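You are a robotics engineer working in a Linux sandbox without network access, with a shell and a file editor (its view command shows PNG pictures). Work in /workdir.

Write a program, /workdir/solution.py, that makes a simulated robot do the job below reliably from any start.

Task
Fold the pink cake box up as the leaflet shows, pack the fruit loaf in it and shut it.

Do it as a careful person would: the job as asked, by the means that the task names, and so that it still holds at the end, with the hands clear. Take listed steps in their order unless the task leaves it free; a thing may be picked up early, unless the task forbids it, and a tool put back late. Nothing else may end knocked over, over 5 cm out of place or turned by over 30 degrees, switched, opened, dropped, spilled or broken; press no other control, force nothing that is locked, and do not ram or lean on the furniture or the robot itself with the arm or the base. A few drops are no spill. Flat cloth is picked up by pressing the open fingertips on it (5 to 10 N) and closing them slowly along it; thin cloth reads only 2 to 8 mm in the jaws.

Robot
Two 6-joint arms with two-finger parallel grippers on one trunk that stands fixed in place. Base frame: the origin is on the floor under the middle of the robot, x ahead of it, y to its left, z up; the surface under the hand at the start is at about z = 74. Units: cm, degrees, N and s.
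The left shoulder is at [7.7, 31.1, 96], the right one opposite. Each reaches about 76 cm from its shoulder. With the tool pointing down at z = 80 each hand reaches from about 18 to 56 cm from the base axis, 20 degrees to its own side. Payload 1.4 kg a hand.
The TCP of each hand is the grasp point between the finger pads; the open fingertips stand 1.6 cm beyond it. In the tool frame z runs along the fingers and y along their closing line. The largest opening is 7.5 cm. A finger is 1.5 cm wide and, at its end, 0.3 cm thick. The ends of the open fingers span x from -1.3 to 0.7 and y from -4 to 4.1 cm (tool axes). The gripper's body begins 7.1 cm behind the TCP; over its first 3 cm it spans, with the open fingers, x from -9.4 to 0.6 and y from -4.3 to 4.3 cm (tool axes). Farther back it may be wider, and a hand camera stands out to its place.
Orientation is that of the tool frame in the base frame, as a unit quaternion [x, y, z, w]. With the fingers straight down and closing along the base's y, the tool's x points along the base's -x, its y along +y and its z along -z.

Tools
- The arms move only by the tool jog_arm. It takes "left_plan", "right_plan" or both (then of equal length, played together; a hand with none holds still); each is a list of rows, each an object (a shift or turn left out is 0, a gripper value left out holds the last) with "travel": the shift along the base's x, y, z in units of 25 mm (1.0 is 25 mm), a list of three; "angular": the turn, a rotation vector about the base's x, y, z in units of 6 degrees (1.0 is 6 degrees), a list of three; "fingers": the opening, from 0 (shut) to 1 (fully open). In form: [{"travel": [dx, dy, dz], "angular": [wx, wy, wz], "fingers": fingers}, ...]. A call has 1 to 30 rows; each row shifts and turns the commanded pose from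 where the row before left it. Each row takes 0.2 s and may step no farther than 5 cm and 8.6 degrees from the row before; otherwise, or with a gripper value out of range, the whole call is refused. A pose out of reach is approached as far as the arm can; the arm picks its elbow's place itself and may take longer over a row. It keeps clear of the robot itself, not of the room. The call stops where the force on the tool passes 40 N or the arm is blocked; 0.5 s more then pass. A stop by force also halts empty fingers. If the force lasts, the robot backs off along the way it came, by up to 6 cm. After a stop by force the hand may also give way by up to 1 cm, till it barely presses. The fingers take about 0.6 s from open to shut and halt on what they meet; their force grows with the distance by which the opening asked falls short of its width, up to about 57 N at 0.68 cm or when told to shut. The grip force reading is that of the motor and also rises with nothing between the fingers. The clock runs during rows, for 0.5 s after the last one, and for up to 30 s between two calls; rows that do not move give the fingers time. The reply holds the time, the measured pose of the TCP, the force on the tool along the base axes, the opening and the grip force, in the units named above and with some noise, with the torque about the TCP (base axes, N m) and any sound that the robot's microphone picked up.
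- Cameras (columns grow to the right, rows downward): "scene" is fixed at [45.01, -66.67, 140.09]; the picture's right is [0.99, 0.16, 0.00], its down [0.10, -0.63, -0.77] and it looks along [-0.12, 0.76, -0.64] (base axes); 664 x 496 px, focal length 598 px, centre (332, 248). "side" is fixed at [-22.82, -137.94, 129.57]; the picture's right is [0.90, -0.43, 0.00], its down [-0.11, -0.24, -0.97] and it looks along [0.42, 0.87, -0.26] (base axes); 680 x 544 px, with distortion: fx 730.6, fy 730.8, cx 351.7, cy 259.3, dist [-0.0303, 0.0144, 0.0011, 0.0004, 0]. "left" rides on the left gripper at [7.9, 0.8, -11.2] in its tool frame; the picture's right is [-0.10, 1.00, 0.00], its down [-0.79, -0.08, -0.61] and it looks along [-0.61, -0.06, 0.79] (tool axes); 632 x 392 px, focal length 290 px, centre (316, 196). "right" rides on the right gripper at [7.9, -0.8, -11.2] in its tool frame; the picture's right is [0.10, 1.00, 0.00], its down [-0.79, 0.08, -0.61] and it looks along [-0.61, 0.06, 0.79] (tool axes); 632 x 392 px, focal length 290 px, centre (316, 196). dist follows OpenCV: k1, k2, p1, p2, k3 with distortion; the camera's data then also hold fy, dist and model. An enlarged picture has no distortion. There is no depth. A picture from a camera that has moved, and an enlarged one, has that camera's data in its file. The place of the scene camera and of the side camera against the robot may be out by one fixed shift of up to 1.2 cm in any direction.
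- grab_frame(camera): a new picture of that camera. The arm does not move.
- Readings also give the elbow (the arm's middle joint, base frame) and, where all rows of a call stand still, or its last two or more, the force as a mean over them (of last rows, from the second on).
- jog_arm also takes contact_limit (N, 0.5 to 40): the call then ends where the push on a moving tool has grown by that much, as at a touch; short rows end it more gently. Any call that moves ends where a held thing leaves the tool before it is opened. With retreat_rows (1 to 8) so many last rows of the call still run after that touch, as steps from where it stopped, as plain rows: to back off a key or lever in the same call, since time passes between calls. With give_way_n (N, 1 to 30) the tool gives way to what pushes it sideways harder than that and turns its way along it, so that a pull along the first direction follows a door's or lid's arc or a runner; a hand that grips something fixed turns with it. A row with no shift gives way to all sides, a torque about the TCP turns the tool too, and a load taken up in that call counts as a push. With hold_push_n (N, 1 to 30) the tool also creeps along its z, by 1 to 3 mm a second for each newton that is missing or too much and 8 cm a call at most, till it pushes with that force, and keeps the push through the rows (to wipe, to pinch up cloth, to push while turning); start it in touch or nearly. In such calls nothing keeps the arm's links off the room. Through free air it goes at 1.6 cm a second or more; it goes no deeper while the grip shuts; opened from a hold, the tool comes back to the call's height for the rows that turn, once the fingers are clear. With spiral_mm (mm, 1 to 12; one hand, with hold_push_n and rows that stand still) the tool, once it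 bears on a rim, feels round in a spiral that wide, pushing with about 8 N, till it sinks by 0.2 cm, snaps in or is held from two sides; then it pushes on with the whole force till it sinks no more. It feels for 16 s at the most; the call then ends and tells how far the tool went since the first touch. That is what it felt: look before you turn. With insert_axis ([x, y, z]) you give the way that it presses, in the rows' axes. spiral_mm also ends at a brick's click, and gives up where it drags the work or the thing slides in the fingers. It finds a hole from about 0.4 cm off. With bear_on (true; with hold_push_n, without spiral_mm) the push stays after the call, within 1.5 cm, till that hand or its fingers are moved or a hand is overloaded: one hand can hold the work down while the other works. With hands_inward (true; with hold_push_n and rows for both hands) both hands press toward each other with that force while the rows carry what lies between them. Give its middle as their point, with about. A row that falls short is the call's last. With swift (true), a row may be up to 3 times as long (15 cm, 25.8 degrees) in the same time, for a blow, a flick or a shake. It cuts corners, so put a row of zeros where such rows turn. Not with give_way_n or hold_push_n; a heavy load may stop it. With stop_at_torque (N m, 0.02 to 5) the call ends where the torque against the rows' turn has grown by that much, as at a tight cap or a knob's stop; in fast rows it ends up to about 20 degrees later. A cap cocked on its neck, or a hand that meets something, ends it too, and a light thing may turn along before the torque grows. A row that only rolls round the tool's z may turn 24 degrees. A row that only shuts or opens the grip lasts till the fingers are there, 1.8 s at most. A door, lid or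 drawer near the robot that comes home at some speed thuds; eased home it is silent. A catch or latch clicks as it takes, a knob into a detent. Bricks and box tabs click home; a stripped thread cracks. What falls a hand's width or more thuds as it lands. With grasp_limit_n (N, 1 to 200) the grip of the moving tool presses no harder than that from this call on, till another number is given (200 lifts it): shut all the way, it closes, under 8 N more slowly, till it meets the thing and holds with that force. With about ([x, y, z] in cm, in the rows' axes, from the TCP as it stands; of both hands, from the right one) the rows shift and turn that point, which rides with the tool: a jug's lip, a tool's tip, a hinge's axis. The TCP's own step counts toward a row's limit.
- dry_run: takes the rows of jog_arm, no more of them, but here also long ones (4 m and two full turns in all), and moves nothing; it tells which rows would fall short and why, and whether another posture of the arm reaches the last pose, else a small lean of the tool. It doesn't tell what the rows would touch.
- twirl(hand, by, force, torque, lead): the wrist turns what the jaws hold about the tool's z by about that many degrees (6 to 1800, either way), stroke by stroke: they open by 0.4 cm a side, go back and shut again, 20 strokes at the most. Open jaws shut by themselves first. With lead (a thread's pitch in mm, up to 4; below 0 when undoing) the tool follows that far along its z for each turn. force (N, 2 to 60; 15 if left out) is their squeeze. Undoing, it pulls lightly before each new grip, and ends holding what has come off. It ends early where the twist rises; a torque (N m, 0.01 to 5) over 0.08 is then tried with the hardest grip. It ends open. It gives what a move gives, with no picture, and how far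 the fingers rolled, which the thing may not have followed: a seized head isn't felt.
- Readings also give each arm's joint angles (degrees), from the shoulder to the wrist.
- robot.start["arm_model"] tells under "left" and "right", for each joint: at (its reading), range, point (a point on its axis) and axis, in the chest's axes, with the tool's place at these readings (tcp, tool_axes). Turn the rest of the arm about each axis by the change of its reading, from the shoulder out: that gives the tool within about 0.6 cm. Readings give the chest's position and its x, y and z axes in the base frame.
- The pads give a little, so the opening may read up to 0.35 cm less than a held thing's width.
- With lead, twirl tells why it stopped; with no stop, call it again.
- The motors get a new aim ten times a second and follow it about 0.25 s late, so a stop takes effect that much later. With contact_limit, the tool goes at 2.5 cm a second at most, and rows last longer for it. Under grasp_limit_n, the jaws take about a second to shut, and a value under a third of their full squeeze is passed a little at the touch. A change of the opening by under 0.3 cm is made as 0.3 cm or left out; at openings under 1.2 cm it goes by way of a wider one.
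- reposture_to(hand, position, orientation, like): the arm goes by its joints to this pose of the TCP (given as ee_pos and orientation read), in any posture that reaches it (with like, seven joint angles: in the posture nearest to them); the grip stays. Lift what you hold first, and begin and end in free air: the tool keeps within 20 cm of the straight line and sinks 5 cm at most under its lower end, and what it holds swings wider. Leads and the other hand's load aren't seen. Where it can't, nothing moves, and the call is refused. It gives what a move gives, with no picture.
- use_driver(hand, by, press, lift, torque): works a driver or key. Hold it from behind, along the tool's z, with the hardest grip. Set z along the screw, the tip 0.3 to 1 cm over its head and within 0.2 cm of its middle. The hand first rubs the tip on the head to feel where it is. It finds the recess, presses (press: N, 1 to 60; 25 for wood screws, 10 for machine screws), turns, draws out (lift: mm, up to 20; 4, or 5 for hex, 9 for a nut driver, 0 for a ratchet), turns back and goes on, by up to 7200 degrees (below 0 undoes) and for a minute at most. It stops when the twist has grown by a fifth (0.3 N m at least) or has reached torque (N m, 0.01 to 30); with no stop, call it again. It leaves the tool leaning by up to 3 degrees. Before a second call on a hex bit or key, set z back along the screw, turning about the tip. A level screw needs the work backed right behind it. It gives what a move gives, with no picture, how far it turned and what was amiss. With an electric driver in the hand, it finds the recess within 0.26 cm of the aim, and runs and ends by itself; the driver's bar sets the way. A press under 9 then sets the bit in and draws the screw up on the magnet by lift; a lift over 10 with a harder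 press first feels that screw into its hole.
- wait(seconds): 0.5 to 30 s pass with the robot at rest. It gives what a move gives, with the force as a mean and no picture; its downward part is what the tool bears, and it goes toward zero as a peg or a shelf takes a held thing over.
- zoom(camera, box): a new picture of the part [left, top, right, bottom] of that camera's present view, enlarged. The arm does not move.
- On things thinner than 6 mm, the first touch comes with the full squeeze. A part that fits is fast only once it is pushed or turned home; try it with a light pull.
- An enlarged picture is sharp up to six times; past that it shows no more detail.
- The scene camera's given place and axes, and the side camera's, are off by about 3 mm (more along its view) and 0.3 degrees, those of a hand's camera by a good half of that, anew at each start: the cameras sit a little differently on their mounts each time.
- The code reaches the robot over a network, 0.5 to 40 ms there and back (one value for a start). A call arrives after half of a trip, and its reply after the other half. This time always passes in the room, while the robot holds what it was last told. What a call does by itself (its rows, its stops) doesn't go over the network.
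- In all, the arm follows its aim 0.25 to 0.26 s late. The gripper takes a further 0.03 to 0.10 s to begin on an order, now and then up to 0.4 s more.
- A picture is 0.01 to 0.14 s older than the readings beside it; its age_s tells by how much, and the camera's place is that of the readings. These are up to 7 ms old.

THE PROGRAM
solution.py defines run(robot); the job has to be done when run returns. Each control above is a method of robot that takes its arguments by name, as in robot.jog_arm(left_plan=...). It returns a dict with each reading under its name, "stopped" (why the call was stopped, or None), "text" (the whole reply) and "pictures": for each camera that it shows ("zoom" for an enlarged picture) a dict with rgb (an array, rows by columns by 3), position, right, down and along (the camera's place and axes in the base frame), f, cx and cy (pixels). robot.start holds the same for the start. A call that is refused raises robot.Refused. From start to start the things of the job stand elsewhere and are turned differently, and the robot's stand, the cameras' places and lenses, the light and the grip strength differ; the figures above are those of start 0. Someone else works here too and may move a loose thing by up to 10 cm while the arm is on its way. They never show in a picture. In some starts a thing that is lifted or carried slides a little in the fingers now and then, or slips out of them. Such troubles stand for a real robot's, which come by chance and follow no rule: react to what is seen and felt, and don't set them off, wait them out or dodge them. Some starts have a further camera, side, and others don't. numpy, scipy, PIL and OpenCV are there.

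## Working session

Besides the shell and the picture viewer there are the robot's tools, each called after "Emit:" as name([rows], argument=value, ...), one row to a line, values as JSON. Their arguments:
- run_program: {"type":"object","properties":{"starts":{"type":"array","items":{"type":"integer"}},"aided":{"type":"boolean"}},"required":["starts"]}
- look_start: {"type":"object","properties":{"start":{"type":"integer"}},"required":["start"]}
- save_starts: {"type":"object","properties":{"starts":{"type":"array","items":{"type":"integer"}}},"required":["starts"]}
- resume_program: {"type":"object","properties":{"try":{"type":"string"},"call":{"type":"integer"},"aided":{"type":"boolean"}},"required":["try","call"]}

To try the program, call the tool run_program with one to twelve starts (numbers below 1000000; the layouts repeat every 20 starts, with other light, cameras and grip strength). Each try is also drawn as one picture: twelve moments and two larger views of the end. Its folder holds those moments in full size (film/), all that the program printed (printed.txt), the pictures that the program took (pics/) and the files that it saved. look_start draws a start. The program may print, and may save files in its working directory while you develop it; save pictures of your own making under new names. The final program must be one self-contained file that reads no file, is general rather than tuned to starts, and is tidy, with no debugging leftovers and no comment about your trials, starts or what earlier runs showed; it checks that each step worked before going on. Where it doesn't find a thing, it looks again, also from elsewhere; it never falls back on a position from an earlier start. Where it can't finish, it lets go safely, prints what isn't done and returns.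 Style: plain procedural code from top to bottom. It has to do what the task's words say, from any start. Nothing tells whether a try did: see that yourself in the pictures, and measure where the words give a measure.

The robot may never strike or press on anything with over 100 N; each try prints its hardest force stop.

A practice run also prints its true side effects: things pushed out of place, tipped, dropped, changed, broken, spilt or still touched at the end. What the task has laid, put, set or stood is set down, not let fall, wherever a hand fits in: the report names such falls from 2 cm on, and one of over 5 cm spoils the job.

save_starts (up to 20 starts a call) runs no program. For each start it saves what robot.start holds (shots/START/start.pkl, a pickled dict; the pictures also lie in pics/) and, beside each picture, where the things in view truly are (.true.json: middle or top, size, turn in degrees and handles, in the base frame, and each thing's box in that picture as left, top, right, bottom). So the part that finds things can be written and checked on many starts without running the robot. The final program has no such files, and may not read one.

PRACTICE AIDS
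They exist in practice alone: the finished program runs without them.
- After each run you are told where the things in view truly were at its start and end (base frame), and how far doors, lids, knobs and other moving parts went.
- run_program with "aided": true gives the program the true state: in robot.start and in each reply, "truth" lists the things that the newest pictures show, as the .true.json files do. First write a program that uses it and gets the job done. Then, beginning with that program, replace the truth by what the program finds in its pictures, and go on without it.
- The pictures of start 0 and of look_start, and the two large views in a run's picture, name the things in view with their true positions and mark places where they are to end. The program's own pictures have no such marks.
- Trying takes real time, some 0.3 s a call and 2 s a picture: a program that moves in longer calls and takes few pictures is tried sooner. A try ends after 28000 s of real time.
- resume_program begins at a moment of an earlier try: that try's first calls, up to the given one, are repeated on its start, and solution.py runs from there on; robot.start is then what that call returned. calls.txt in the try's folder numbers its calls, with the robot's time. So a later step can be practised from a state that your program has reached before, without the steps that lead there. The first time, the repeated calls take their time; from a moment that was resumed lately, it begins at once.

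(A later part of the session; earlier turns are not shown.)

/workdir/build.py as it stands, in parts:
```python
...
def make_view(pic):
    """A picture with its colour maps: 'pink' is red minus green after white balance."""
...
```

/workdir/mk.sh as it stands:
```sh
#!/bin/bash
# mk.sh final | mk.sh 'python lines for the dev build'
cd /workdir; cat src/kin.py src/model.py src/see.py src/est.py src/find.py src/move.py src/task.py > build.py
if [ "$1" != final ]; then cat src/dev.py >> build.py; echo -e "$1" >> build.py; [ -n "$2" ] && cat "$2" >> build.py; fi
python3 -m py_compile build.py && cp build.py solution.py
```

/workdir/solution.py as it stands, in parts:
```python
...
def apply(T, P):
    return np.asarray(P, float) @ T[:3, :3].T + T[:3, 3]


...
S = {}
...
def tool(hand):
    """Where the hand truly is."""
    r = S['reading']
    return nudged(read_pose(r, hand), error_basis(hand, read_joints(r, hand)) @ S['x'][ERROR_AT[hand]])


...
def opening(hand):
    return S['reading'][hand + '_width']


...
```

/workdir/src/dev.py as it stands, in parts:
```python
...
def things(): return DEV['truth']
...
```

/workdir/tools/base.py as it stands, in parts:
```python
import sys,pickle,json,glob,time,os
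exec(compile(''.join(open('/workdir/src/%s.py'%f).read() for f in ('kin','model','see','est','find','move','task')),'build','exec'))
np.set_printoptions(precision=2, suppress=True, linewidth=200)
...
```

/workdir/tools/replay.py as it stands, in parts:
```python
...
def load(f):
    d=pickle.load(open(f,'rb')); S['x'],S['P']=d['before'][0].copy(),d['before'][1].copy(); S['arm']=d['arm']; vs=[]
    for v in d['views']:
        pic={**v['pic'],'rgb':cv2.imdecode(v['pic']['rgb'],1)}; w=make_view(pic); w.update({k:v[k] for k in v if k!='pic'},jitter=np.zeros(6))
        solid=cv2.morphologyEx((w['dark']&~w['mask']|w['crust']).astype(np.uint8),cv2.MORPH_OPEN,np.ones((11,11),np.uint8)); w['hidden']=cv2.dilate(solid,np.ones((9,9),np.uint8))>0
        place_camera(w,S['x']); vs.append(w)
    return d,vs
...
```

View /workdir/v/a.png

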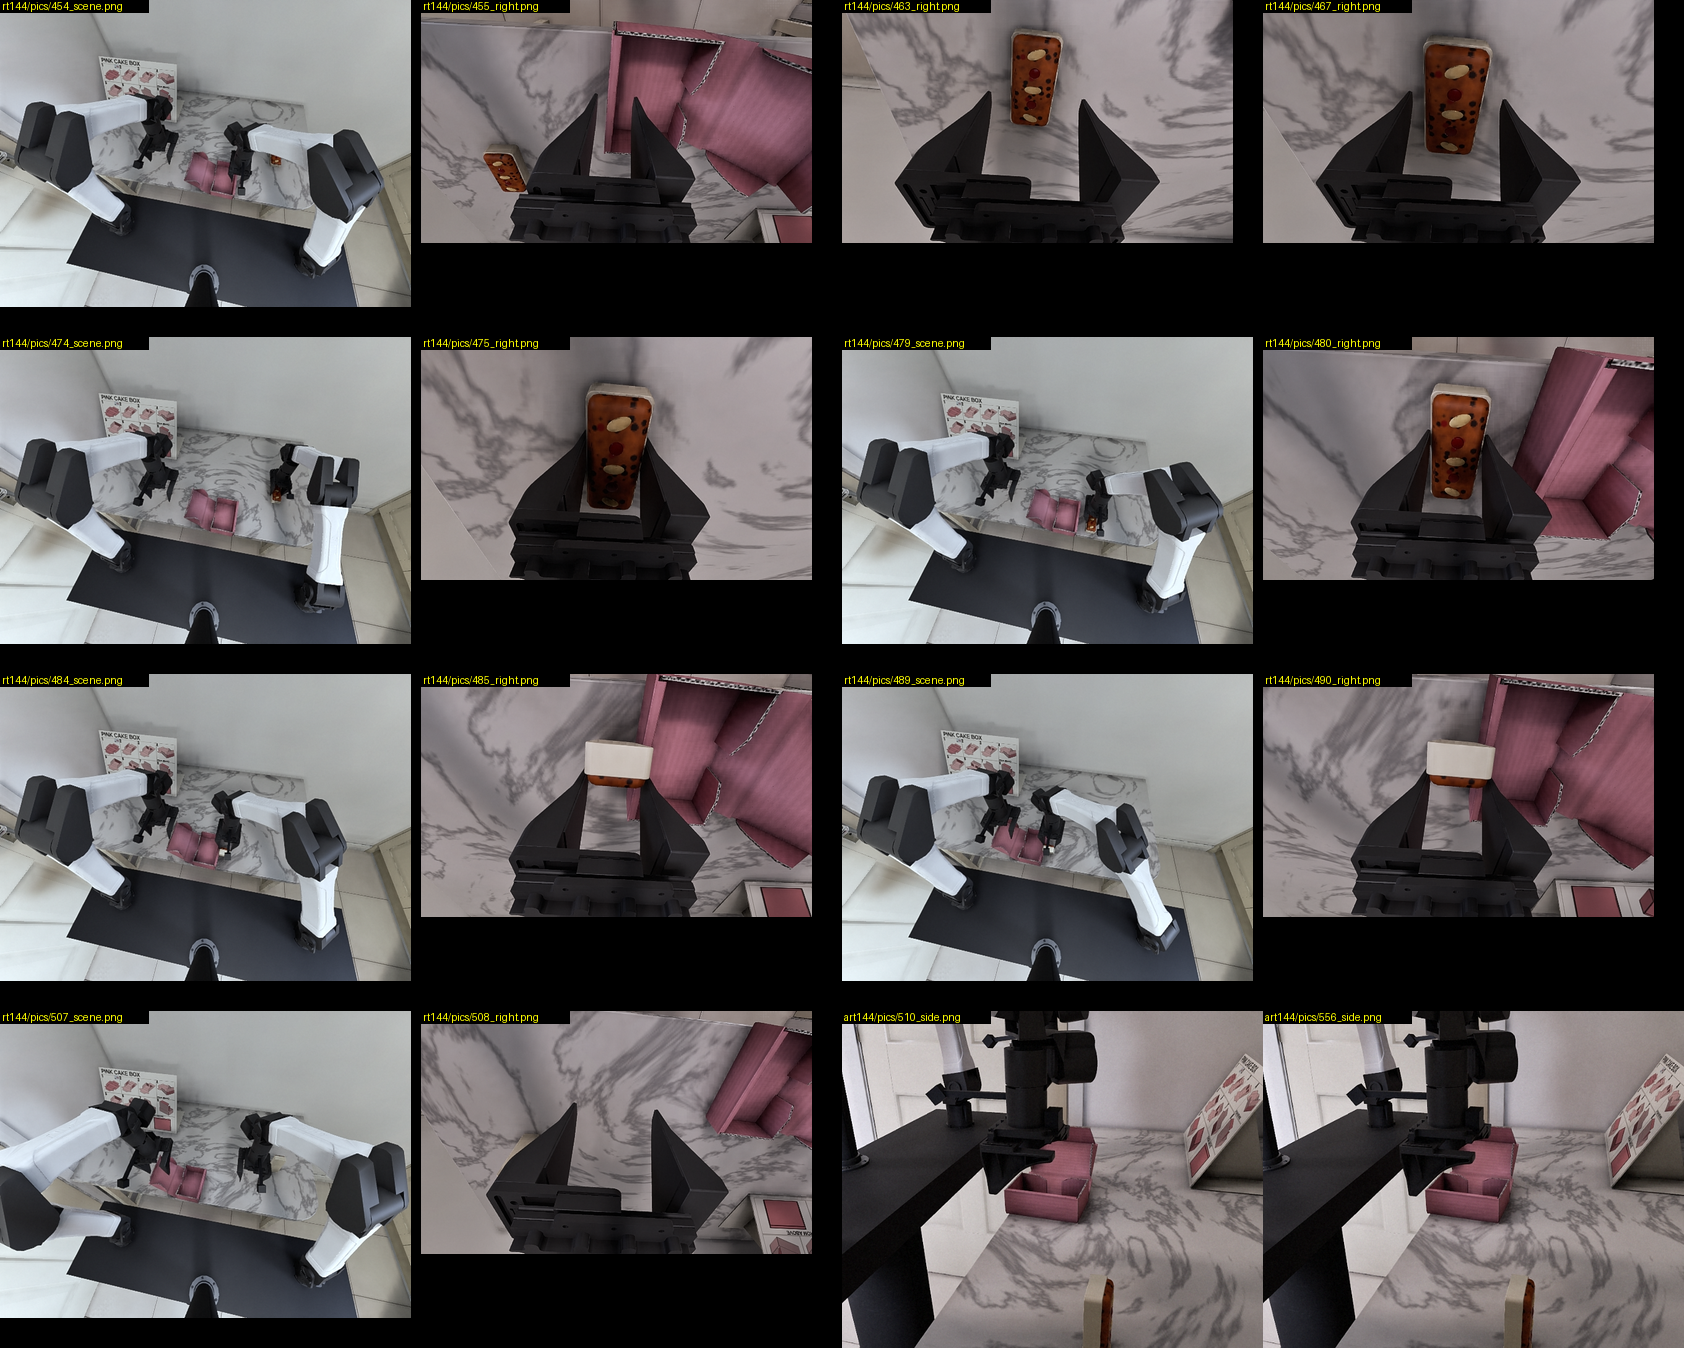

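```bash
cd /workdir; ls runs | grep -E "^(10[0-9]|11[0-9])_" | tr '\n' ' '; ls runs/103_start113/pics | grep png | tail -60 | tr '\n' ' '
```

```text
100_start100 100_start101 100_start102 100_start103 100_start104 100_start105 100_start106 100_start107 100_start108 100_start109 101_start106 102_start102 102_start106 102_start108 103_start110 103_start111 103_start112 103_start113 103_start114 103_start115 103_start116 103_start117 103_start118 103_start119 103_start122 103_start124 104_start118 105_start113 106_start111 106_start113 106_start118 107_start118 108_start113 109_start111 110_start111 111_start111 112_start111 113_start111 114_start13 114_start18 115_start13 115_start16 116_start130 116_start131 116_start132 116_start133 116_start134 116_start135 116_start136 116_start137 116_start138 116_start139 116_start140 116_start141 117_start142 117_start143 117_start144 117_start145 117_start146 117_start147 117_start148 117_start149 355_left.png 356_right.png 361_right.png 375_left.png 376_right.png 390_left.png 391_right.png 394_right.png 406_right.png 410_left.png 411_right.png 423_left.png 424_right.png 431_right.png 435_left.png 436_right.png 447_left.png 448_right.png 455_right.png 459_left.png 460_right.png 477_left.png 478_right.png 482_scene.png 483_right.png 484_side.png 491_right.png 504_right.png 516_scene.png 517_right.png 518_left.png 519_side.png 532_scene.png 533_right.png 534_left.png 535_side.png 538_right.png 549_right.png 558_right.png 559_scene.png 560_right.png 561_side.png 568_right.png 584_right.png 595_scene.png 596_right.png 597_left.png 598_side.png 601_right.png 610_right.png 619_right.png 630_scene.png 631_right.png 632_left.png 633_side.png 639_right.png 640_scene.png 641_right.png 642_side.png 648_right.png 
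```

```bash
cd /workdir && cat src/est.py; sed -n 1,20p src/see.py; cat src/model.py | sed -n 60,96p; ls tools
```

```text
# ---------------------------------------------------------------- one estimate of box, creases, arm errors and cameras

# The program's state. S['x'] is the estimate: the box's (x, y, yaw), then the parts named below; S['P'] is its covariance.
S = {}
ANGLE_AT = {n: 3 + i for i, n in enumerate(CREASES)}
ERROR_AT = {'left': slice(17, 38), 'right': slice(38, 59)}
CAMERA_AT = {'left': slice(59, 65), 'right': slice(65, 71), 'scene': slice(71, 77), 'side': slice(77, 83)}
TIP_CORNERS = np.array([[0.62, -3.91, 1.55], [0.62, 3.91, 1.55]])


def start_estimate():
    arm = [1.5, 1.5, 1.5, 2.5, 2.5, 2.0] + [0.8] * 3 + [0.7] * 3 + [0.5] * 3 + [0.4] * 6
    sigma = [30, 30, 180] + [0.2] * 14 + arm * 2 + ([0.13] * 3 + [0.2] * 3) * 2 + ([0.8] * 3 + [0.35] * 3) * 2
    S['x'] = np.r_[38.0, 10, np.zeros(len(sigma) - 2)]
    S['P'] = np.diag(np.square(sigma))


def loosen(box=(0, 0), **creases):
    """Lets the estimate allow for what a push may have done: the box by (cm, degrees), creases by degrees."""
    d = np.zeros(len(S['x']))
    d[:3] = box[0], box[0], box[1]
    for name, s in creases.items():
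        d[ANGLE_AT[name]] = s
    S['P'] = S['P'] + np.diag(d ** 2)


def expect(spread, **creases):
    """Sets the creases to the angles that they should have now."""
    for name, a in creases.items():
        i = ANGLE_AT[name]
        S['x'][i] = a
        S['P'][i, :] = S['P'][:, i] = 0
        S['P'][i, i] = spread ** 2


def box(x=None):
    return box_frame(*(S['x'] if x is None else x)[:3])


def frames(x=None):
    x = S['x'] if x is None else x
    return panel_frames(box(x), dict(zip(CREASES, x[3:17])))


def angle(name):
    return S['x'][ANGLE_AT[name]]


def error_basis(hand, q):
    """How the arm's unknown joint offsets, sag and mounting shift and turn the tool from where it is read."""
    _, J, _ = forward(S['arm'][hand], q, True)
    return np.hstack([J, (J * J[2] * 1.9)[:, 1:4], np.eye(6), J * (q - [35, 30, 95, 50, 90, 0]) / 57])


def nudged(T, e):
    return pose(Rot.from_rotvec(e[3:], degrees=True).as_matrix() @ T[:3, :3], T[:3, 3] + e[:3])


def tool(hand):
    """Where the hand truly is."""
    r = S['reading']
    return nudged(read_pose(r, hand), error_basis(hand, read_joints(r, hand)) @ S['x'][ERROR_AT[hand]])


def place_camera(view, x):
    """Sets the view's camera pose from the estimate; returns its pivot and how the estimate moves it."""
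    name, C = view['name'], camera_pose(view['pic'])
    D = np.zeros((6, len(x)))
    if name in HANDS:
        M = view['read']
        D[:, ERROR_AT[name]] = view['basis']
        D[:3, CAMERA_AT[name]][:, :3] = D[3:, CAMERA_AT[name]][:, 3:] = M[:3, :3]
    else:
        M = C
        D[:, CAMERA_AT[name]] = np.eye(6)
    T = nudged(M, D @ x + view['jitter'])
    view['C'] = T @ np.linalg.inv(M) @ C
    return T[:3, 3], D


def view_of(name, pic):
    view = make_view(pic)
    view.update(name=name, jitter=np.zeros(6))
    if name in HANDS:
        view.update(read=read_pose(S['reading'], name), basis=error_basis(name, read_joints(S['reading'], name)))
    solid = cv2.morphologyEx((view['dark'] & ~view['mask'] | view['crust']).astype(np.uint8), cv2.MORPH_OPEN, np.ones((11, 11), np.uint8))
    view['hidden'] = cv2.dilate(solid, np.ones((9, 9), np.uint8)) > 0
    place_camera(view, S['x'])
    return view


def observe(H, residual, noise):
    """A Kalman update of the estimate."""
    K = S['P'] @ H.T @ np.linalg.inv(H @ S['P'] @ H.T + noise ** 2 * np.eye(len(H)))
    S['x'] = S['x'] + K @ residual
    S['P'] = S['P'] - K @ H @ S['P']


def calibrate_mount(hand, pic):
    """Finds how the camera sits on the hand from where it shows the two open fingertips."""
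    K = np.linalg.inv(read_pose(S['reading'], hand)) @ camera_pose(pic)
    g = cv2.GaussianBlur(pic['rgb'].astype(np.float32).max(2), (0, 0), 0.6)
    for corner, nominal in zip(TIP_CORNERS, project(pic, K, TIP_CORNERS)):
        x0, y0 = int(nominal[0]) - 14, int(nominal[1]) - 12
        sub = cv2.resize(g[y0:y0 + 34, x0:x0 + 28], None, fx=4, fy=4, interpolation=cv2.INTER_CUBIC)
        low, high = np.percentile(sub[-24:], 15), np.median(sub[:24])
        count, label, stats, _ = cv2.connectedComponentsWithStats((sub < (low + high) / 2).astype(np.uint8))
        if high - low < 35 or count < 2:
            continue
        ys, xs = np.nonzero(label == 1 + np.argmax(stats[1:, 4]))
        top = np.sort(ys)[min(6, len(ys) - 1)]
        seen = np.array([x0 + (xs[ys <= top + 12].mean() + 0.5) / 4 - 0.5, y0 + (top + 0.5) / 4 - 0.5])
        if np.linalg.norm(seen - nominal) < 10:
            H = np.zeros((2, len(S['x'])))
            H[:, CAMERA_AT[hand]] = np.array([(project(pic, nudged(np.eye(4), 0.01 * e) @ K, corner) - nominal) / 0.01
                                              for e in np.eye(6)]).T
            observe(H, seen - nominal - H @ S['x'], 0.6)


def fit(views, x, spans):
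    """Fits the estimate, from x on, to the outlines in the views. Returns it with its covariance."""
    n = len(x)
    x = x.copy()
    jitter = np.concatenate([np.repeat((0.05, 0.12) if v['name'] in HANDS else (0.01, 0.01), 3) for v in views])
    prior = np.diag(np.r_[np.zeros(n), jitter ** -2.0])
    prior[:n, :n] = np.linalg.inv(S['P'])
    for v in views:
        v['jitter'] = np.zeros(6)
        place_camera(v, x)
    for reach in spans:
        found = [match_outline(v, frames(x), reach) for v in views]
        for _ in range(3):
            F = frames(x)
            stack = np.array(list(F.values()))
            A, g = prior.copy(), prior @ np.concatenate([S['x'] - x] + [-v['jitter'] for v in views])
            for k, (v, (R, target, ok)) in enumerate(zip(views, found)):
                pivot, D = place_camera(v, x)
                R, target, C = R[ok], target[ok], v['C']
                part, normal = R[:, 0].astype(int), R[:, 6:8]
                X = np.einsum('nij,nj->ni', stack[part, :3, :3], R[:, 1:4]) + stack[part, :3, 3]
                Q = (X - C[:3, 3]) @ C[:3, :3]
                G = v['pic']['f'] / Q[:, 2:] * np.c_[normal, -(normal * Q[:, :2]).sum(1) / Q[:, 2]] @ C[:3, :3].T
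                miss = ((target - project(v['pic'], C, X)) * normal).sum(1)
                J = np.zeros((len(R), len(A)))
                J[:, n + 6 * k:n + 6 * k + 6] = twist = -np.c_[G, np.radians(np.cross(X - pivot, G))]
                J[:, :n] = twist @ D
                J[:, :3] = np.c_[G[:, :2], np.radians(np.cross(X - F['base'][:3, 3], G)[:, 2])]
                for name, i in ANGLE_AT.items():
                    T, p = F[name], PANELS[name]
                    J[:, i] = MOVED_BY[name][part] * np.radians(np.cross(X - apply(T, p['point']), G) @ (T[:3, :3] @ p['axis']))
                noise = np.hypot(0.05 * v['pic']['f'] / Q[:, 2], 0.6) + 0.4 * (reach - 3)
                w = 0.25 / (np.hypot(0.05 * v['pic']['f'] / Q[:, 2], 0.6) * noise) / (1 + (miss / noise / 1.5) ** 2) ** 2
                A += J.T @ (w[:, None] * J)
                g += J.T @ (w * miss)
            step = np.linalg.solve(A, g)
            x += step[:n]
            for v, s in zip(views, step[n:].reshape(-1, 6)):
                v['jitter'] += s
                place_camera(v, x)
    return x, np.linalg.inv(A)[:n, :n]


def grab(name, around=None, radius=17):
    """A view from a hand camera, or from a fixed camera enlarged around a point."""
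    robot = S['robot']
    if name in HANDS or around is None:
        return view_of(name, robot.grab_frame(camera=name)['pictures'][name])
    pic = robot.start['pictures'][name]
    C = camera_pose(pic)
    u, v = project(pic, C, around)
    rows, cols = pic['rgb'].shape[:2]
    h = min(radius * pic['f'] / np.linalg.norm(around - C[:3, 3]), rows / 2)
    w = h * cols / rows
    u, v = np.clip(u, w, cols - w), np.clip(v, h, rows - h)
    return view_of(name, robot.zoom(camera=name, box=[float(a) for a in (u - w, v - h, u + w, v + h)])['pictures']['zoom'])


# ---------------------------------------------------------------- outlines in pictures

def make_view(pic):
    """A picture with its colour maps: 'pink' is red minus green after white balance."""
    rgb = pic['rgb'].astype(np.float32)
    soft = cv2.GaussianBlur(rgb, (0, 0), 1.2) + 4
    a, b = np.log(soft[..., 0] / soft[..., 1]), np.log(soft[..., 2] / soft[..., 1])
    grey = (soft[..., 1] > 60) & (a < 0.17)
    a0, b0 = (np.median(a[grey]), np.median(b[grey])) if grey.mean() > 0.03 else (0.05, -0.03)
    a, b = a - a0, b - b0
    pink = cv2.GaussianBlur(rgb[..., 0] * np.float32(np.exp(-a0)) - rgb[..., 1], (0, 0), 0.8)
    mask = (a > 0.15) & (b > -0.02) & (pink > 14)
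    return {'pic': pic, 'C': camera_pose(pic), 'pink': pink, 'mask': mask,
            'grey': cv2.GaussianBlur(rgb.mean(2), (0, 0), 0.8), 'crust': (a > 0.35) & (b < -0.2),
            'dark': soft.max(2) < 75, 'hidden': np.zeros(mask.shape, bool)}


def inside(poly, Q, margin):
def apply(T, P):
    return np.asarray(P, float) @ T[:3, :3].T + T[:3, 3]


def camera_pose(pic):
    U, _, Vt = np.linalg.svd(np.array([pic['right'], pic['down'], pic['along']]).T)
    return pose(U @ Vt, pic['position'])


def project(pic, C, P):
    Q = (np.asarray(P, float) - C[:3, 3]) @ C[:3, :3]
    z = np.maximum(Q[..., 2], 0.5)
    return np.stack([pic['cx'] + pic['f'] * Q[..., 0] / z, pic['cy'] + pic['f'] * Q[..., 1] / z], -1) - 0.5


def outline_samples(step=0.45):
    """Points along the panels' outlines: (panel, place, outward normal, is it a cut edge)."""
    out = {}
    for name, p in PANELS.items():
        rows = []
        for poly in [p['poly']] + (SLOTS if name == 'base' else []):
            for a, b in zip(poly, np.roll(poly, -1, 0)):
                L = np.linalg.norm(b - a)
                n = np.array([b[1] - a[1], a[0] - b[0]]) / L
                k = int(L / step)
                for t in (np.arange(k) + 0.5) / max(k, 1):
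                    x = a + t * (b - a)
                    probe = tuple(x + 0.12 * n)
                    joined = poly is p['poly'] and any(
                        (o == p['parent'] or PANELS[o]['parent'] == name) and
                        cv2.pointPolygonTest(PANELS[o]['poly'].astype(np.float32), probe, False) > 0 for o in PANELS)
                    rows.append([*x, *n, not joined])
        out[name] = np.array(rows)
    return out


SAMPLES = outline_samples()
ab.py
base.py
bound.pkl
cl.sh
drop.py
errs.pkl
fake.py
gap.py
lid.py
m.py
mc.py
mcb.py
mcl.py
mcp.py
mock.py
mont.py
moved.py
moved2.py
opt.py
rect.py
replay.py
selfc.py
selfc2.py
stub.py
t_find.py
t_top.py
tune.py
```

```bash
cd /workdir && cat > tools/held.py <<'EOF'
import glob,sys,cv2,numpy as np,os,json
sys.path.insert(0,'/workdir')
src=''.join(open('/workdir/src/%s.py'%n).read() for n in ('kin','model','see','est','find','move','task'))
exec(src)
out=[]
for run in sorted(glob.glob('/workdir/runs/11[67]_*')):
    fs=sorted(glob.glob(run+'/pics/*.png'))
    names=[os.path.basename(f)[:-4] for f in fs]
    row=[]
    for i,n in enumerate(names):
        if n.endswith('right') and int(n[:3])>330 and names[i-1].endswith('scene') and i+1<len(names) and names[i+1].endswith('left') and int(names[i+1][:3])==int(n[:3])+1:
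            rgb=cv2.imread(fs[i])[:,:,::-1].copy(); pic={**json.load(open(fs[i][:-4]+'.json')),'rgb':rgb}
            v=make_view(pic); m=cv2.morphologyEx(v['crust'].astype(np.uint8),cv2.MORPH_OPEN,np.ones((3,3),np.uint8)); m=cv2.morphologyEx(m,cv2.MORPH_CLOSE,np.ones((9,9),np.uint8))
            cs=cv2.findContours(m,cv2.RETR_EXTERNAL,cv2.CHAIN_APPROX_NONE)[0]
            if not cs: row.append((n,None,rgb)); continue
            c=max(cs,key=cv2.contourArea); row.append((n,(cv2.boundingRect(c),int(cv2.contourArea(c))),rgb))
    print(os.path.basename(run),' '.join('%s:y%d-%d w%d a%d'%(n[:3],b[0][1],b[0][1]+b[0][3],b[0][2],b[1]//100) if b else n[:3]+':-' for n,b,_ in row[:6]))
    ims=[r[2][30:330,220:410] for r in row[:5]]; ims+=[np.zeros_like(ims[0])]*(5-len(ims))
    im=np.hstack(ims).copy(); cv2.putText(im,run[-3:],(5,25),0,0.9,(255,255,0),2); out.append(cv2.resize(im,None,fx=0.45,fy=0.45,interpolation=cv2.INTER_AREA))
while len(out)%4: out.append(np.zeros_like(out[0]))
cv2.imwrite('/workdir/v/a.png',np.vstack([np.hstack(out[i:i+4]) for i in range(0,len(out),4)])[:,:,::-1])
EOF
python3 tools/held.py
```

```text
116_start130 414:y79-268 w109 a159 419:y77-269 w114 a163 424:y77-269 w113 a163 429:y78-270 w116 a164 434:y81-269 w116 a151
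116_start131 449:y73-265 w105 a159 454:y73-266 w115 a162 459:y73-266 w112 a161 464:y73-267 w114 a163 469:y72-269 w118 a164
116_start132 409:y82-266 w102 a139 414:y82-266 w105 a142 419:y82-266 w105 a142 424:y82-267 w103 a142 429:y84-269 w105 a136
116_start133 502:y90-275 w105 a150 507:y91-274 w112 a153 512:y91-275 w109 a152 517:y91-274 w109 a152 522:y90-276 w116 a149
116_start134 430:y85-271 w110 a149 435:y85-272 w114 a151 440:y85-272 w107 a150 445:y85-272 w109 a151 450:y84-274 w119 a154
116_start135 426:y67-260 w107 a163 431:y67-260 w126 a166 436:y67-260 w127 a172 441:y67-261 w129 a174 446:y65-263 w107 a164
116_start136 465:y88-275 w115 a170 470:y88-275 w136 a178 475:y88-275 w111 a165 480:y88-276 w128 a181 485:y88-278 w137 a178
116_start137 413:y77-263 w113 a156 418:y75-264 w115 a160 423:y75-264 w111 a157 428:y75-265 w113 a160 433:y76-265 w121 a156
116_start138 433:y77-266 w115 a159 438:y77-266 w120 a158 443:y77-265 w122 a160 448:y77-267 w120 a161 453:y77-272 w128 a168
116_start139 410:y84-273 w117 a166 415:y82-275 w129 a173 420:y82-274 w122 a170 425:y82-275 w117 a169 430:y84-275 w132 a168
116_start140 435:y90-271 w109 a145 440:y91-271 w111 a147 445:y91-271 w107 a145 450:y91-272 w111 a147 455:y90-273 w122 a149
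116_start141 442:y88-276 w109 a162 447:y88-274 w122 a159 452:y88-274 w114 a154 457:y88-274 w113 a156 462:y88-275 w125 a156
117_start142 426:y85-274 w113 a166 431:y85-274 w111 a163 436:y85-274 w112 a164 441:y85-274 w118 a165 446:y85-276 w121 a159
117_start143 435:y87-271 w102 a144 440:y87-271 w110 a145 445:y87-271 w104 a148 450:y87-272 w110 a149 455:y87-273 w117 a147
117_start144 475:y92-278 w103 a150 480:y92-262 w92 a124 485:y164-184 w95 a11 490:y164-184 w95 a11 508:- 524:-
117_start145 412:y74-264 w117 a155 417:y74-264 w121 a160 422:y74-264 w114 a156 427:y74-265 w118 a159 432:y59-266 w126 a163
117_start146 408:y75-266 w120 a162 413:y75-266 w108 a163 418:y75-266 w107 a163 423:y75-268 w109 a165 428:y75-269 w128 a168
117_start147 391:y80-268 w120 a159 396:y78-263 w125 a158 401:y77-263 w123 a158 406:y78-264 w124 a160 411:y66-266 w124 a159
117_start148 392:y199-262 w28 a11 458:y88-278 w106 a159 463:y88-278 w117 a162 468:y88-278 w106 a159 473:y88-279 w117 a162 478:y88-278 w123 a157
117_start149 445:y91-279 w118 a154 450:y91-278 w128 a162 455:y91-278 w123 a159 460:y91-278 w122 a159 465:y91-277 w129 a153
```

View /workdir/v/a.png

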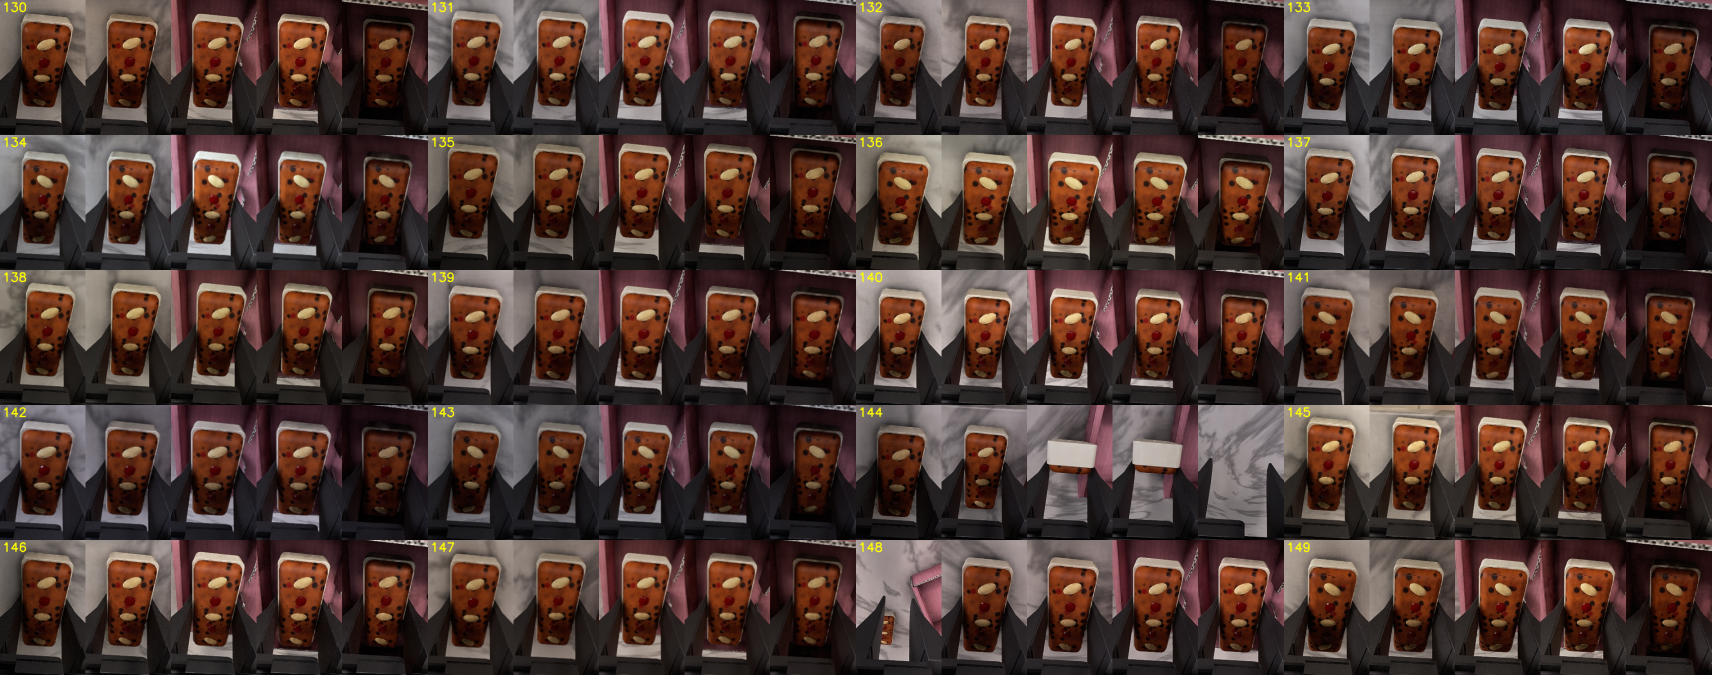

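```bash
cd /workdir && cat tools/stub.py; ls runs/104_start118 | head; head -c 2500 runs/104_start118/printed.txt; echo; grep -A45 "^STEP 14" runs/115_start13/log.txt | cut -c1-200; cat tools/drop.py tools/fake.py
```

```text
def run(robot):
    s=robot.start
    print('\n'.join(l for l in s['text'].split('\n') if not l.startswith(('truth','[','{',' ','chest'))))
    for c in ('right','scene','side','left'):
        try: r=robot.grab_frame(camera=c)
        except Exception as e: print(c,e); continue
        print(c,{t['name'][14:] or t['name']:(t.get('now'),t.get('centre'),t.get('tilt')) for t in r.get('truth',[]) if t['name'] in ('pink cake box','pink cake box wall top','pink cake box inner wall','pink cake box front wall')})
calls.txt
film
film.png
pics
printed.txt
solution.py
['clock: 684.9', 'right_ee_pos: [47.45, -25.41, 77.99]', 'right_force: [0.5, 0.4, 9.5]', 'right_width: 7.49']
[('pink cake box', [33.1, -2.6, 74.2], -4.0, 0), ('fruit loaf', [48.2, -31.8, 75.3], -177.0, 0)]
[('pink cake box', [33.1, -2.6, 74.2], -4.0, 0), ('fruit loaf', [48.2, -31.8, 75.3], -177.0, 0)]

_move=move
DROP={'done':False}
def move(paths,*a,**k):
    f=sys._getframe(1).f_code.co_name; p=paths.get('right')
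    if not DROP['done'] and f=='pack_loaf' and isinstance(p,list) and p[1][2,3]>TABLE+7:
        DROP['done']=True
        _move({'right':[p[0],between(p[0],p[1],DEV['t'])]},*a,**k); grip(3,right=6); grip(5,right=0,grasp_limit_n=3.5); print('DROPPED')
        return _move({'right':p[1]},*a,**k)
    return _move(paths,*a,**k)
# overlay: the estimate is shifted at the n-th look for the box, as if the box had been moved the other way; 'blind' looks are skipped
_bhm,_sl=box_has_moved,see_loaf
FAKE={'n':0,'l':0}
def box_has_moved():
    FAKE['n']+=1
    r=False if FAKE['n'] in DEV.get('blind',()) else _bhm(); print('MOVED?',FAKE['n'],r,S['x'][:3].round(1),true_box(),'#%d'%S['robot'].n)
    if FAKE['n'] in DEV['fake']: S['x'][:3]+=DEV['fake'][FAKE['n']]; print('FAKED')
    return r
def see_loaf(view,*a):
    s=_sl(view,*a); FAKE['l']+=view['name']=='right'
    if s and FAKE['l']<=DEV.get('wrong',-1):
        FAKE.setdefault('at',np.add(s[:3],DEV['off'])); print('FAKED LOAF'); return (*FAKE['at'],1)
    if s is None and 'at' in FAKE and FAKE['l']<=DEV.get('wrong',-1): return (*FAKE['at'],1)
    return s
```

```bash
cd /workdir && cat > tools/inhand.py <<'EOF'
# overlay: prints where the loaf truly is in the right hand's frame at each holding check
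_hl=holding_loaf
def holding_loaf():
    t=things().get('fruit loaf')
    if t: print('INHAND #%d'%S['robot'].n,apply(np.linalg.inv(tool('right')),t['centre']).round(2),{k:v for k,v in t.items() if k not in('name','box','boxes','handles')},'w',opening('right'),'g',S['reading']['right_gripper_force'])
    _hl()
EOF
./mk.sh "DEV.update(keep=False,retry=False,stop=15)" tools/inhand.py
```

```text
(no output)
```

Emit:
run_program(starts=[144], aided=true)

```text
start 144: the program ran to its end; ended at 759 s after 463 calls; force stops 0; side effects: none; picture: runs/118_start144/film.png
truly, at the start (base frame, cm): pink cake box middle [46.2, 22.1, 74.1], turned 177.0 degrees; fruit loaf middle [47.2, -13.1, 75.5], turned -115.0 degrees; pink cake box inside top [46.2, 21.9, 74.3], turned 177.0 degrees; pink cake box right side middle [35.9, 22.7, 74.1], turned to -0.0 degrees (shut 90.0, open 0.0); pink cake box right back ear middle [35.5, 14.9, 74.1], turned to 0.0 degrees (shut 90.0, open 0.0); pink cake box right front ear middle [36.4, 30.4, 74.1], turned to -0.0 degrees (shut 90.0, open 0.0); pink cake box right lid wing middle [36.3, 7.3, 74.1], turned to 0.0 degrees (shut 90.0, open 0.0); pink cake box back wall middle [45.7, 14.3, 74.1], turned to -0.0 degrees (shut 90.0, open 0.0); pink cake box front wall middle [46.7, 29.9, 74.1], turned to -0.0 degrees (shut 90.0, open 0.0); pink cake box lid flap middle [44.9, 0.1, 74.1], turned to -0.0 degrees (shut 90.0, open 0.0); pink cake box wall top middle [46.9, 32.9, 74.1], turned to -0.0 degrees (shut 90.0, open 0.0); pink cake box inner wall middle [47.0, 35.8, 74.1], turned to 0.0 degrees (shut 90.0, open 0.0); pink cake box lid middle [45.3, 7.0, 74.1], turned to -0.0 degrees (shut 90.0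, open 0.0); pink cake box left side middle [56.5, 21.5, 74.1], turned to -0.0 degrees (shut 90.0, open 0.0); pink cake box left back ear middle [56.0, 13.7, 74.1], turned to 0.0 degrees (shut 90.0, open 0.0); pink cake box left front ear middle [57.0, 29.2, 74.1], turned to -0.0 degrees (shut 90.0, open 0.0)
truly, at the end (base frame, cm): pink cake box middle [32.6, -2.1, 74.1], turned -2.0 degrees; fruit loaf middle [32.7, -2.1, 75.8], turned 178.0 degrees; pink cake box inside top [32.6, -1.9, 74.3], turned -2.0 degrees; pink cake box wall top middle [32.4, -7.0, 79.5], turned to 88.4 degrees (shut 90.0, open 0.0); pink cake box inner wall middle [32.4, -6.6, 76.9], turned to 90.8 degrees (shut 90.0, open 0.0); pink cake box front wall middle [32.4, -7.3, 76.8], turned to 89.5 degrees (shut 90.0, open 0.0); pink cake box left back ear middle [28.0, 2.7, 76.8], turned to 92.7 degrees (shut 90.0, open 0.0); pink cake box right back ear middle [37.5, 2.5, 76.8], turned to 91.8 degrees (shut 90.0, open 0.0); pink cake box left side middle [24.9, -1.9, 76.8], turned to 90.0 degrees (shut 90.0, open 0.0); pink cake box back wall middle [32.8, 5.1, 75.9], turned to 40.6 degrees (shut 90.0, open 0.0); pink cake box right side middle [40.3, -2.4, 76.8], turned to 89.3 degrees (shut 90.0, open 0.0); pink cake box lid flap middle [33.1, 13.4, 85.8], turned to 66.1 degrees (shut 90.0, open 0.0); pink cake box lid middle [33.0, 10.6, 80.7], turned to 0.5 degrees (shut 90.0, open 0.0); pink cake box left lid wing middle [25.8, 9.8, 82.2], turned to 92.2 degrees (shut 90.0, open 0.0); pink cake box right lid wing middle [40.1, 9.4, 82.2], turned to 91.6 degrees (shut 90.0, open 0.0)
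truly, parts that move: pink cake box right side turns from 90 (shut) to 0 (open) degrees: -0 at the start, -0 to 145 on the way, 89.3 at the end; pink cake box right back ear turns from 90 (shut) to 0 (open) degrees: 0 at the start, -24.4 to 154.8 on the way, 91.8 at the end; pink cake box right front ear turns from 90 (shut) to 0 (open) degrees: -0 at the start, -24.5 to 147.4 on the way, 89.6 at the end; pink cake box right lid wing turns from 90 (shut) to 0 (open) degrees: 0 at the start, 0 to 155.7 on the way, 91.6 at the end; pink cake box back wall turns from 90 (shut) to 0 (open) degrees: -0 at the start, -0.8 to 90.5 on the way, 40.6 at the end; pink cake box front wall turns from 90 (shut) to 0 (open) degrees: -0 at the start, -1.3 to 91.1 on the way, 89.5 at the end; pink cake box lid flap turns from 90 (shut) to 0 (open) degrees: -0 at the start, -18.7 to 112.8 on the way, 66.1 at the end; pink cake box wall top turns from 90 (shut) to 0 (open) degrees: -0 at the start, -0.1 to 97.7 on the way, 88.4 at the end
```

```bash
cd /workdir && L=runs/118_start144/log.txt; grep -E "^(STEP|TROUBLE)" $L | tr '\n' ';'; echo; sed -n '/^STEP 1 /,/^STEP 2/p' $L | cut -c1-300; sed -n '/^STEP 14/,$p' $L | cut -c1-300
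```

```text
STEP 0 find the blank #0 t0;STEP 1 put the loaf aside #0 t0;STEP 2 place the blank #25 t30;STEP 3 fold the right side up #113 t173;STEP 4 fold the left side up #134 t222;STEP 5 turn the right front ear in #155 t269;STEP 6 turn the left front ear in #179 t315;STEP 7 fold and lock the front wall #203 t361;STEP 8 turn the left back ear in #267 t460;STEP 9 turn the right back ear in #293 t498;STEP 10 fold the back wall up #312 t529;STEP 11 fold the left wing in #326 t563;STEP 12 fold the right wing in #356 t618;STEP 13 fold the flap in #380 t664;STEP 14 pack the loaf #409 t714;
STEP 1 put the loaf aside #0 t0
LOAF 5 scene [ 46.3 -14.3  68.1   6.1] err [-0.9 -1.2  3.1]
LOAF 6 right [ 48.5  -9.2 160.5   9.4] err [  1.3   3.9 -84.5]
LOAF 7 side [ 47.4 -12.9  65.2   0.5] err [0.2 0.2 0.2]
 t take_loaf:1465 #6 t8 | box [46.2 22.1 177. ] | loaf [47.2 -13.1 -115. 1.5]
 s take_loaf:1466 #9 t10 | r tip [-3. 35.9 7.8] off [0. -0.1 0. ] F [7. 4. 0.] w 7.50
LOAF 8 right [ 46.7 -12.8  65.2   1.4] err [-0.5  0.3  0.2]
 m take_loaf:1473 #11 t12 | r tip [-2.1 36.3 3.4] off [0.2 0.3 -0.4] F [0. 1. 1.] w 7.50
LOAF 9 right [ 46.7 -12.7  65.8   1.6] err [-0.5  0.4  0.8]
 m take_loaf:1473 #13 t13 | r tip [-2.2 36.1 2.1] off [0.2 0.3 -0.3] F [-1. 1. 2.] w 7.50
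LOAF 10 right [ 46.7 -12.6  65.6   1.6] err [-0.5  0.5  0.6]
 m take_loaf:1473 #15 t14 | r tip [-1.9 36.1 0.3] off [0.4 0.4 -0.4] F [1. 2. 3.] w 7.50
 s take_loaf:1476 #18 t17 | r tip [-2.2 35.7 0.7] off [0.1 0. -0.1] F [-5. -2. -2.] w 7.50
 g take_loaf:1477 #19 t21 | loaf [47.1 -13. -114. 1.5] | r tip [-2.2 35.7 0.7] off [0.1 -0. -0.1] F [-4. -2. 1.] w 4.50
INHAND #19 [-0.44 -0.64  0.79] {'centre': [47.1, -13.0, 75.5], 'size': [11.0, 5.1, 3.0], 'yaw': -114.0, 'tilt': 0, 'foot_top_z': [74.0, 77.0]} w 4.5 g 3.6
 m park_loaf:1516 #20 t24 | loaf [50.9 -26.1 -180. 3.1] | r tip [-6. 48. 2.] off [-0. 0.1 -0. ] F [8. 1. 0.] w 4.50
INHAND #20 [-1.47 -0.49  0.51] {'centre': [50.9, -26.1, 77.1], 'size': [11.0, 5.1, 3.0], 'yaw': -180.0, 'tilt': 1, 'foot_top_z': [75.5, 78.6]} w 4.5 g 4.0
 m put_loaf:1493 #21 t25 | loaf [50.6 -26.1 -180. 1.7] | r tip [-5.8 48. 0.6] off [0.2 0.1 -0.3] F [-0. -0. 0.] w 4.50
 g put_loaf:1494 #23 t28 | r tip [-5.8 47.9 0.6] off [0.2 0. -0.2] F [-3. -0. 0.] w 7.50
 m put_loaf:1496 #24 t30 | r tip [-6.1 48. 8.9] off [-0.1 0.1 0. ] F [-0. 0. -2.] w 7.50
LOAF 11 right [ 50.  -25.7 180.    1.4] err [-0.6  0.3 -0. ]
STEP 2 place the blank #25 t30
STEP 14 pack the loaf #409 t714
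 t pack_loaf:1548 #412 t720 
LOAF 87 scene [ 47.1 -25.7  87.4   9.4] err [-3.5  0.3 87.4]
LOAF 88 right [ 50.  -25.4   0.8   0.4] err [-0.6  0.6  0.8]
LOAF 89 side [ 50.2 -24.4  13.1   3.9] err [-0.4  1.6 13.1]
 t take_loaf:1465 #418 t725 
 s take_loaf:1466 #421 t728 | r tip [17.7 -23.1 7.8] off [0.1 0.1 0.1] F [0. 0. -2.] w 7.50
LOAF 90 right [ 50.2 -25.8   1.    1.2] err [-0.4  0.2  1. ]
 m take_loaf:1473 #423 t730 | r tip [17.8 -23.4 3.9] off [0. 0.1 0.2] F [-1. 0. 2.] w 7.50
LOAF 91 right [ 50.  -26.    0.3   1.5] err [-0.6 -0.   0.3]
 m take_loaf:1473 #425 t731 | r tip [17.6 -23.4 2.6] off [-0.1 0.4 0.2] F [1. 0. 2.] w 7.50
LOAF 92 right [ 50.1 -26.  179.9   1.5] err [-0.5 -0.  -0.1]
 m take_loaf:1473 #427 t732 | r tip [17.6 -23.3 0.9] off [-0.1 0.4 0.1] F [-1. 1. 2.] w 7.50
 s take_loaf:1476 #430 t735 | r tip [17.5 -23.7 0.5] off [-0.2 -0. -0.2] F [-6. -0. 0.] w 7.50
 g take_loaf:1477 #431 t739 | r tip [17.5 -23.8 0.5] off [-0.2 -0.1 -0.2] F [-6. 0. 2.] w 4.50
INHAND #431 [-1.35  0.    0.62] {'centre': [50.6, -26.1, 75.5], 'size': [11.0, 5.1, 3.0], 'yaw': -180.0, 'tilt': 0, 'foot_top_z': [74.0, 77.0]} w 4.5 g 3.4
 m step:1546 #432 t740 | r tip [17.5 -23.8 1.2] off [-0.2 -0.1 -1.1] F [2. 1. -4.] w 4.50
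INHAND #436 [-1.28  0.    0.87] {'centre': [50.5, -26.1, 75.9], 'size': [11.0, 5.1, 3.0], 'yaw': -180.0, 'tilt': 1, 'foot_top_z': [74.4, 77.5]} w 4.5 g 3.2
 m step:1546 #437 t744 | loaf [32.3 -13.7 178. 2.1] | r tip [-0.9 -11.5 1.8] off [-0.3 0. -0.4] F [4. 1. -2.] w 4.49
INHAND #441 [-1.14 -0.37  1.29] {'centre': [32.3, -13.7, 76.1], 'size': [11.0, 5.1, 3.0], 'yaw': 178.0, 'tilt': 1, 'foot_top_z': [74.5, 77.8]} w 4.49 g 3.2
 m lift_loaf_over:1502 #442 t748 | loaf [32.6 -2.2 178. 9.1] | r tip [-1.1 -0.2 8.8] off [-0.5 -0.3 -0.5] F [-4. -5. -2.] w 4.49
INHAND #446 [-1.27 -0.19  1.3 ] {'centre': [32.6, -2.2, 83.1], 'size': [11.0, 5.1, 3.0], 'yaw': 178.0, 'tilt': 2, 'foot_top_z': [81.5, 84.8]} w 4.49 g 3.2
 m step:1546 #447 t750 | loaf [32.8 -2.1 178. 5.8] | r tip [-0.9 0. 5.5] off [-0.3 -0.1 -0.2] F [0. 0. 1.] w 4.49
INHAND #451 [-1.3  -0.31  1.28] {'centre': [32.8, -2.1, 79.8], 'size': [11.0, 5.1, 3.0], 'yaw': 178.0, 'tilt': 1, 'foot_top_z': [78.2, 81.4]} w 4.49 g 2.6
 m step:1546 #452 t751 | loaf [32.7 -2.1 178. 1.8] | r tip [-1. 0. 1.4] off [-0.4 -0.1 0.3] F [1. -0. 5.] w 4.51
INHAND #456 [-1.33 -0.3   1.17] {'centre': [32.7, -2.1, 75.8], 'size': [11.0, 5.1, 3.0], 'yaw': 178.0, 'tilt': 0, 'foot_top_z': [74.3, 77.3]} w 4.51 g 3.5
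INHAND #456 [-1.33 -0.3   1.17] {'centre': [32.7, -2.1, 75.8], 'size': [11.0, 5.1, 3.0], 'yaw': 178.0, 'tilt': 0, 'foot_top_z': [74.3, 77.3]} w 4.51 g 3.5
 m put_loaf:1493 #457 t752 | r tip [-1. 0. 1.4] off [-0.4 -0.1 0.3] F [0. -1. 5.] w 4.50
 g put_loaf:1494 #459 t755 | r tip [-1. -0. 1.5] off [-0.4 -0.1 0.3] F [1. -0. 1.] w 5.70
 m put_loaf:1496 #460 t757 | r tip [-0.8 0.1 9.1] off [-0.2 -0. -0. ] F [-0. 1. -3.] w 5.70
 t loaf_is_in:1523 #462 t759 
LOOK 93 loaf_is_in:1524 #463 agree 87/89 err [-0.2  0.2  0.3]  cpu 0.1
LOAF 94 right [ 32.4  -2.1 179.    1. ] err [-0.3  0.   1. ]
STOP 15 #463 t759
END back 41 bearL 93 bearR 92 fearL 90 fearR 90 flap 66 front 90 inner 91 lid 0 sideL 90 sideR 89 top 88 wingL 92 wingR 92 box [32.6 -2.1 -2. ] loaf [ 32.7  -2.1 178.    1.8] t759
```

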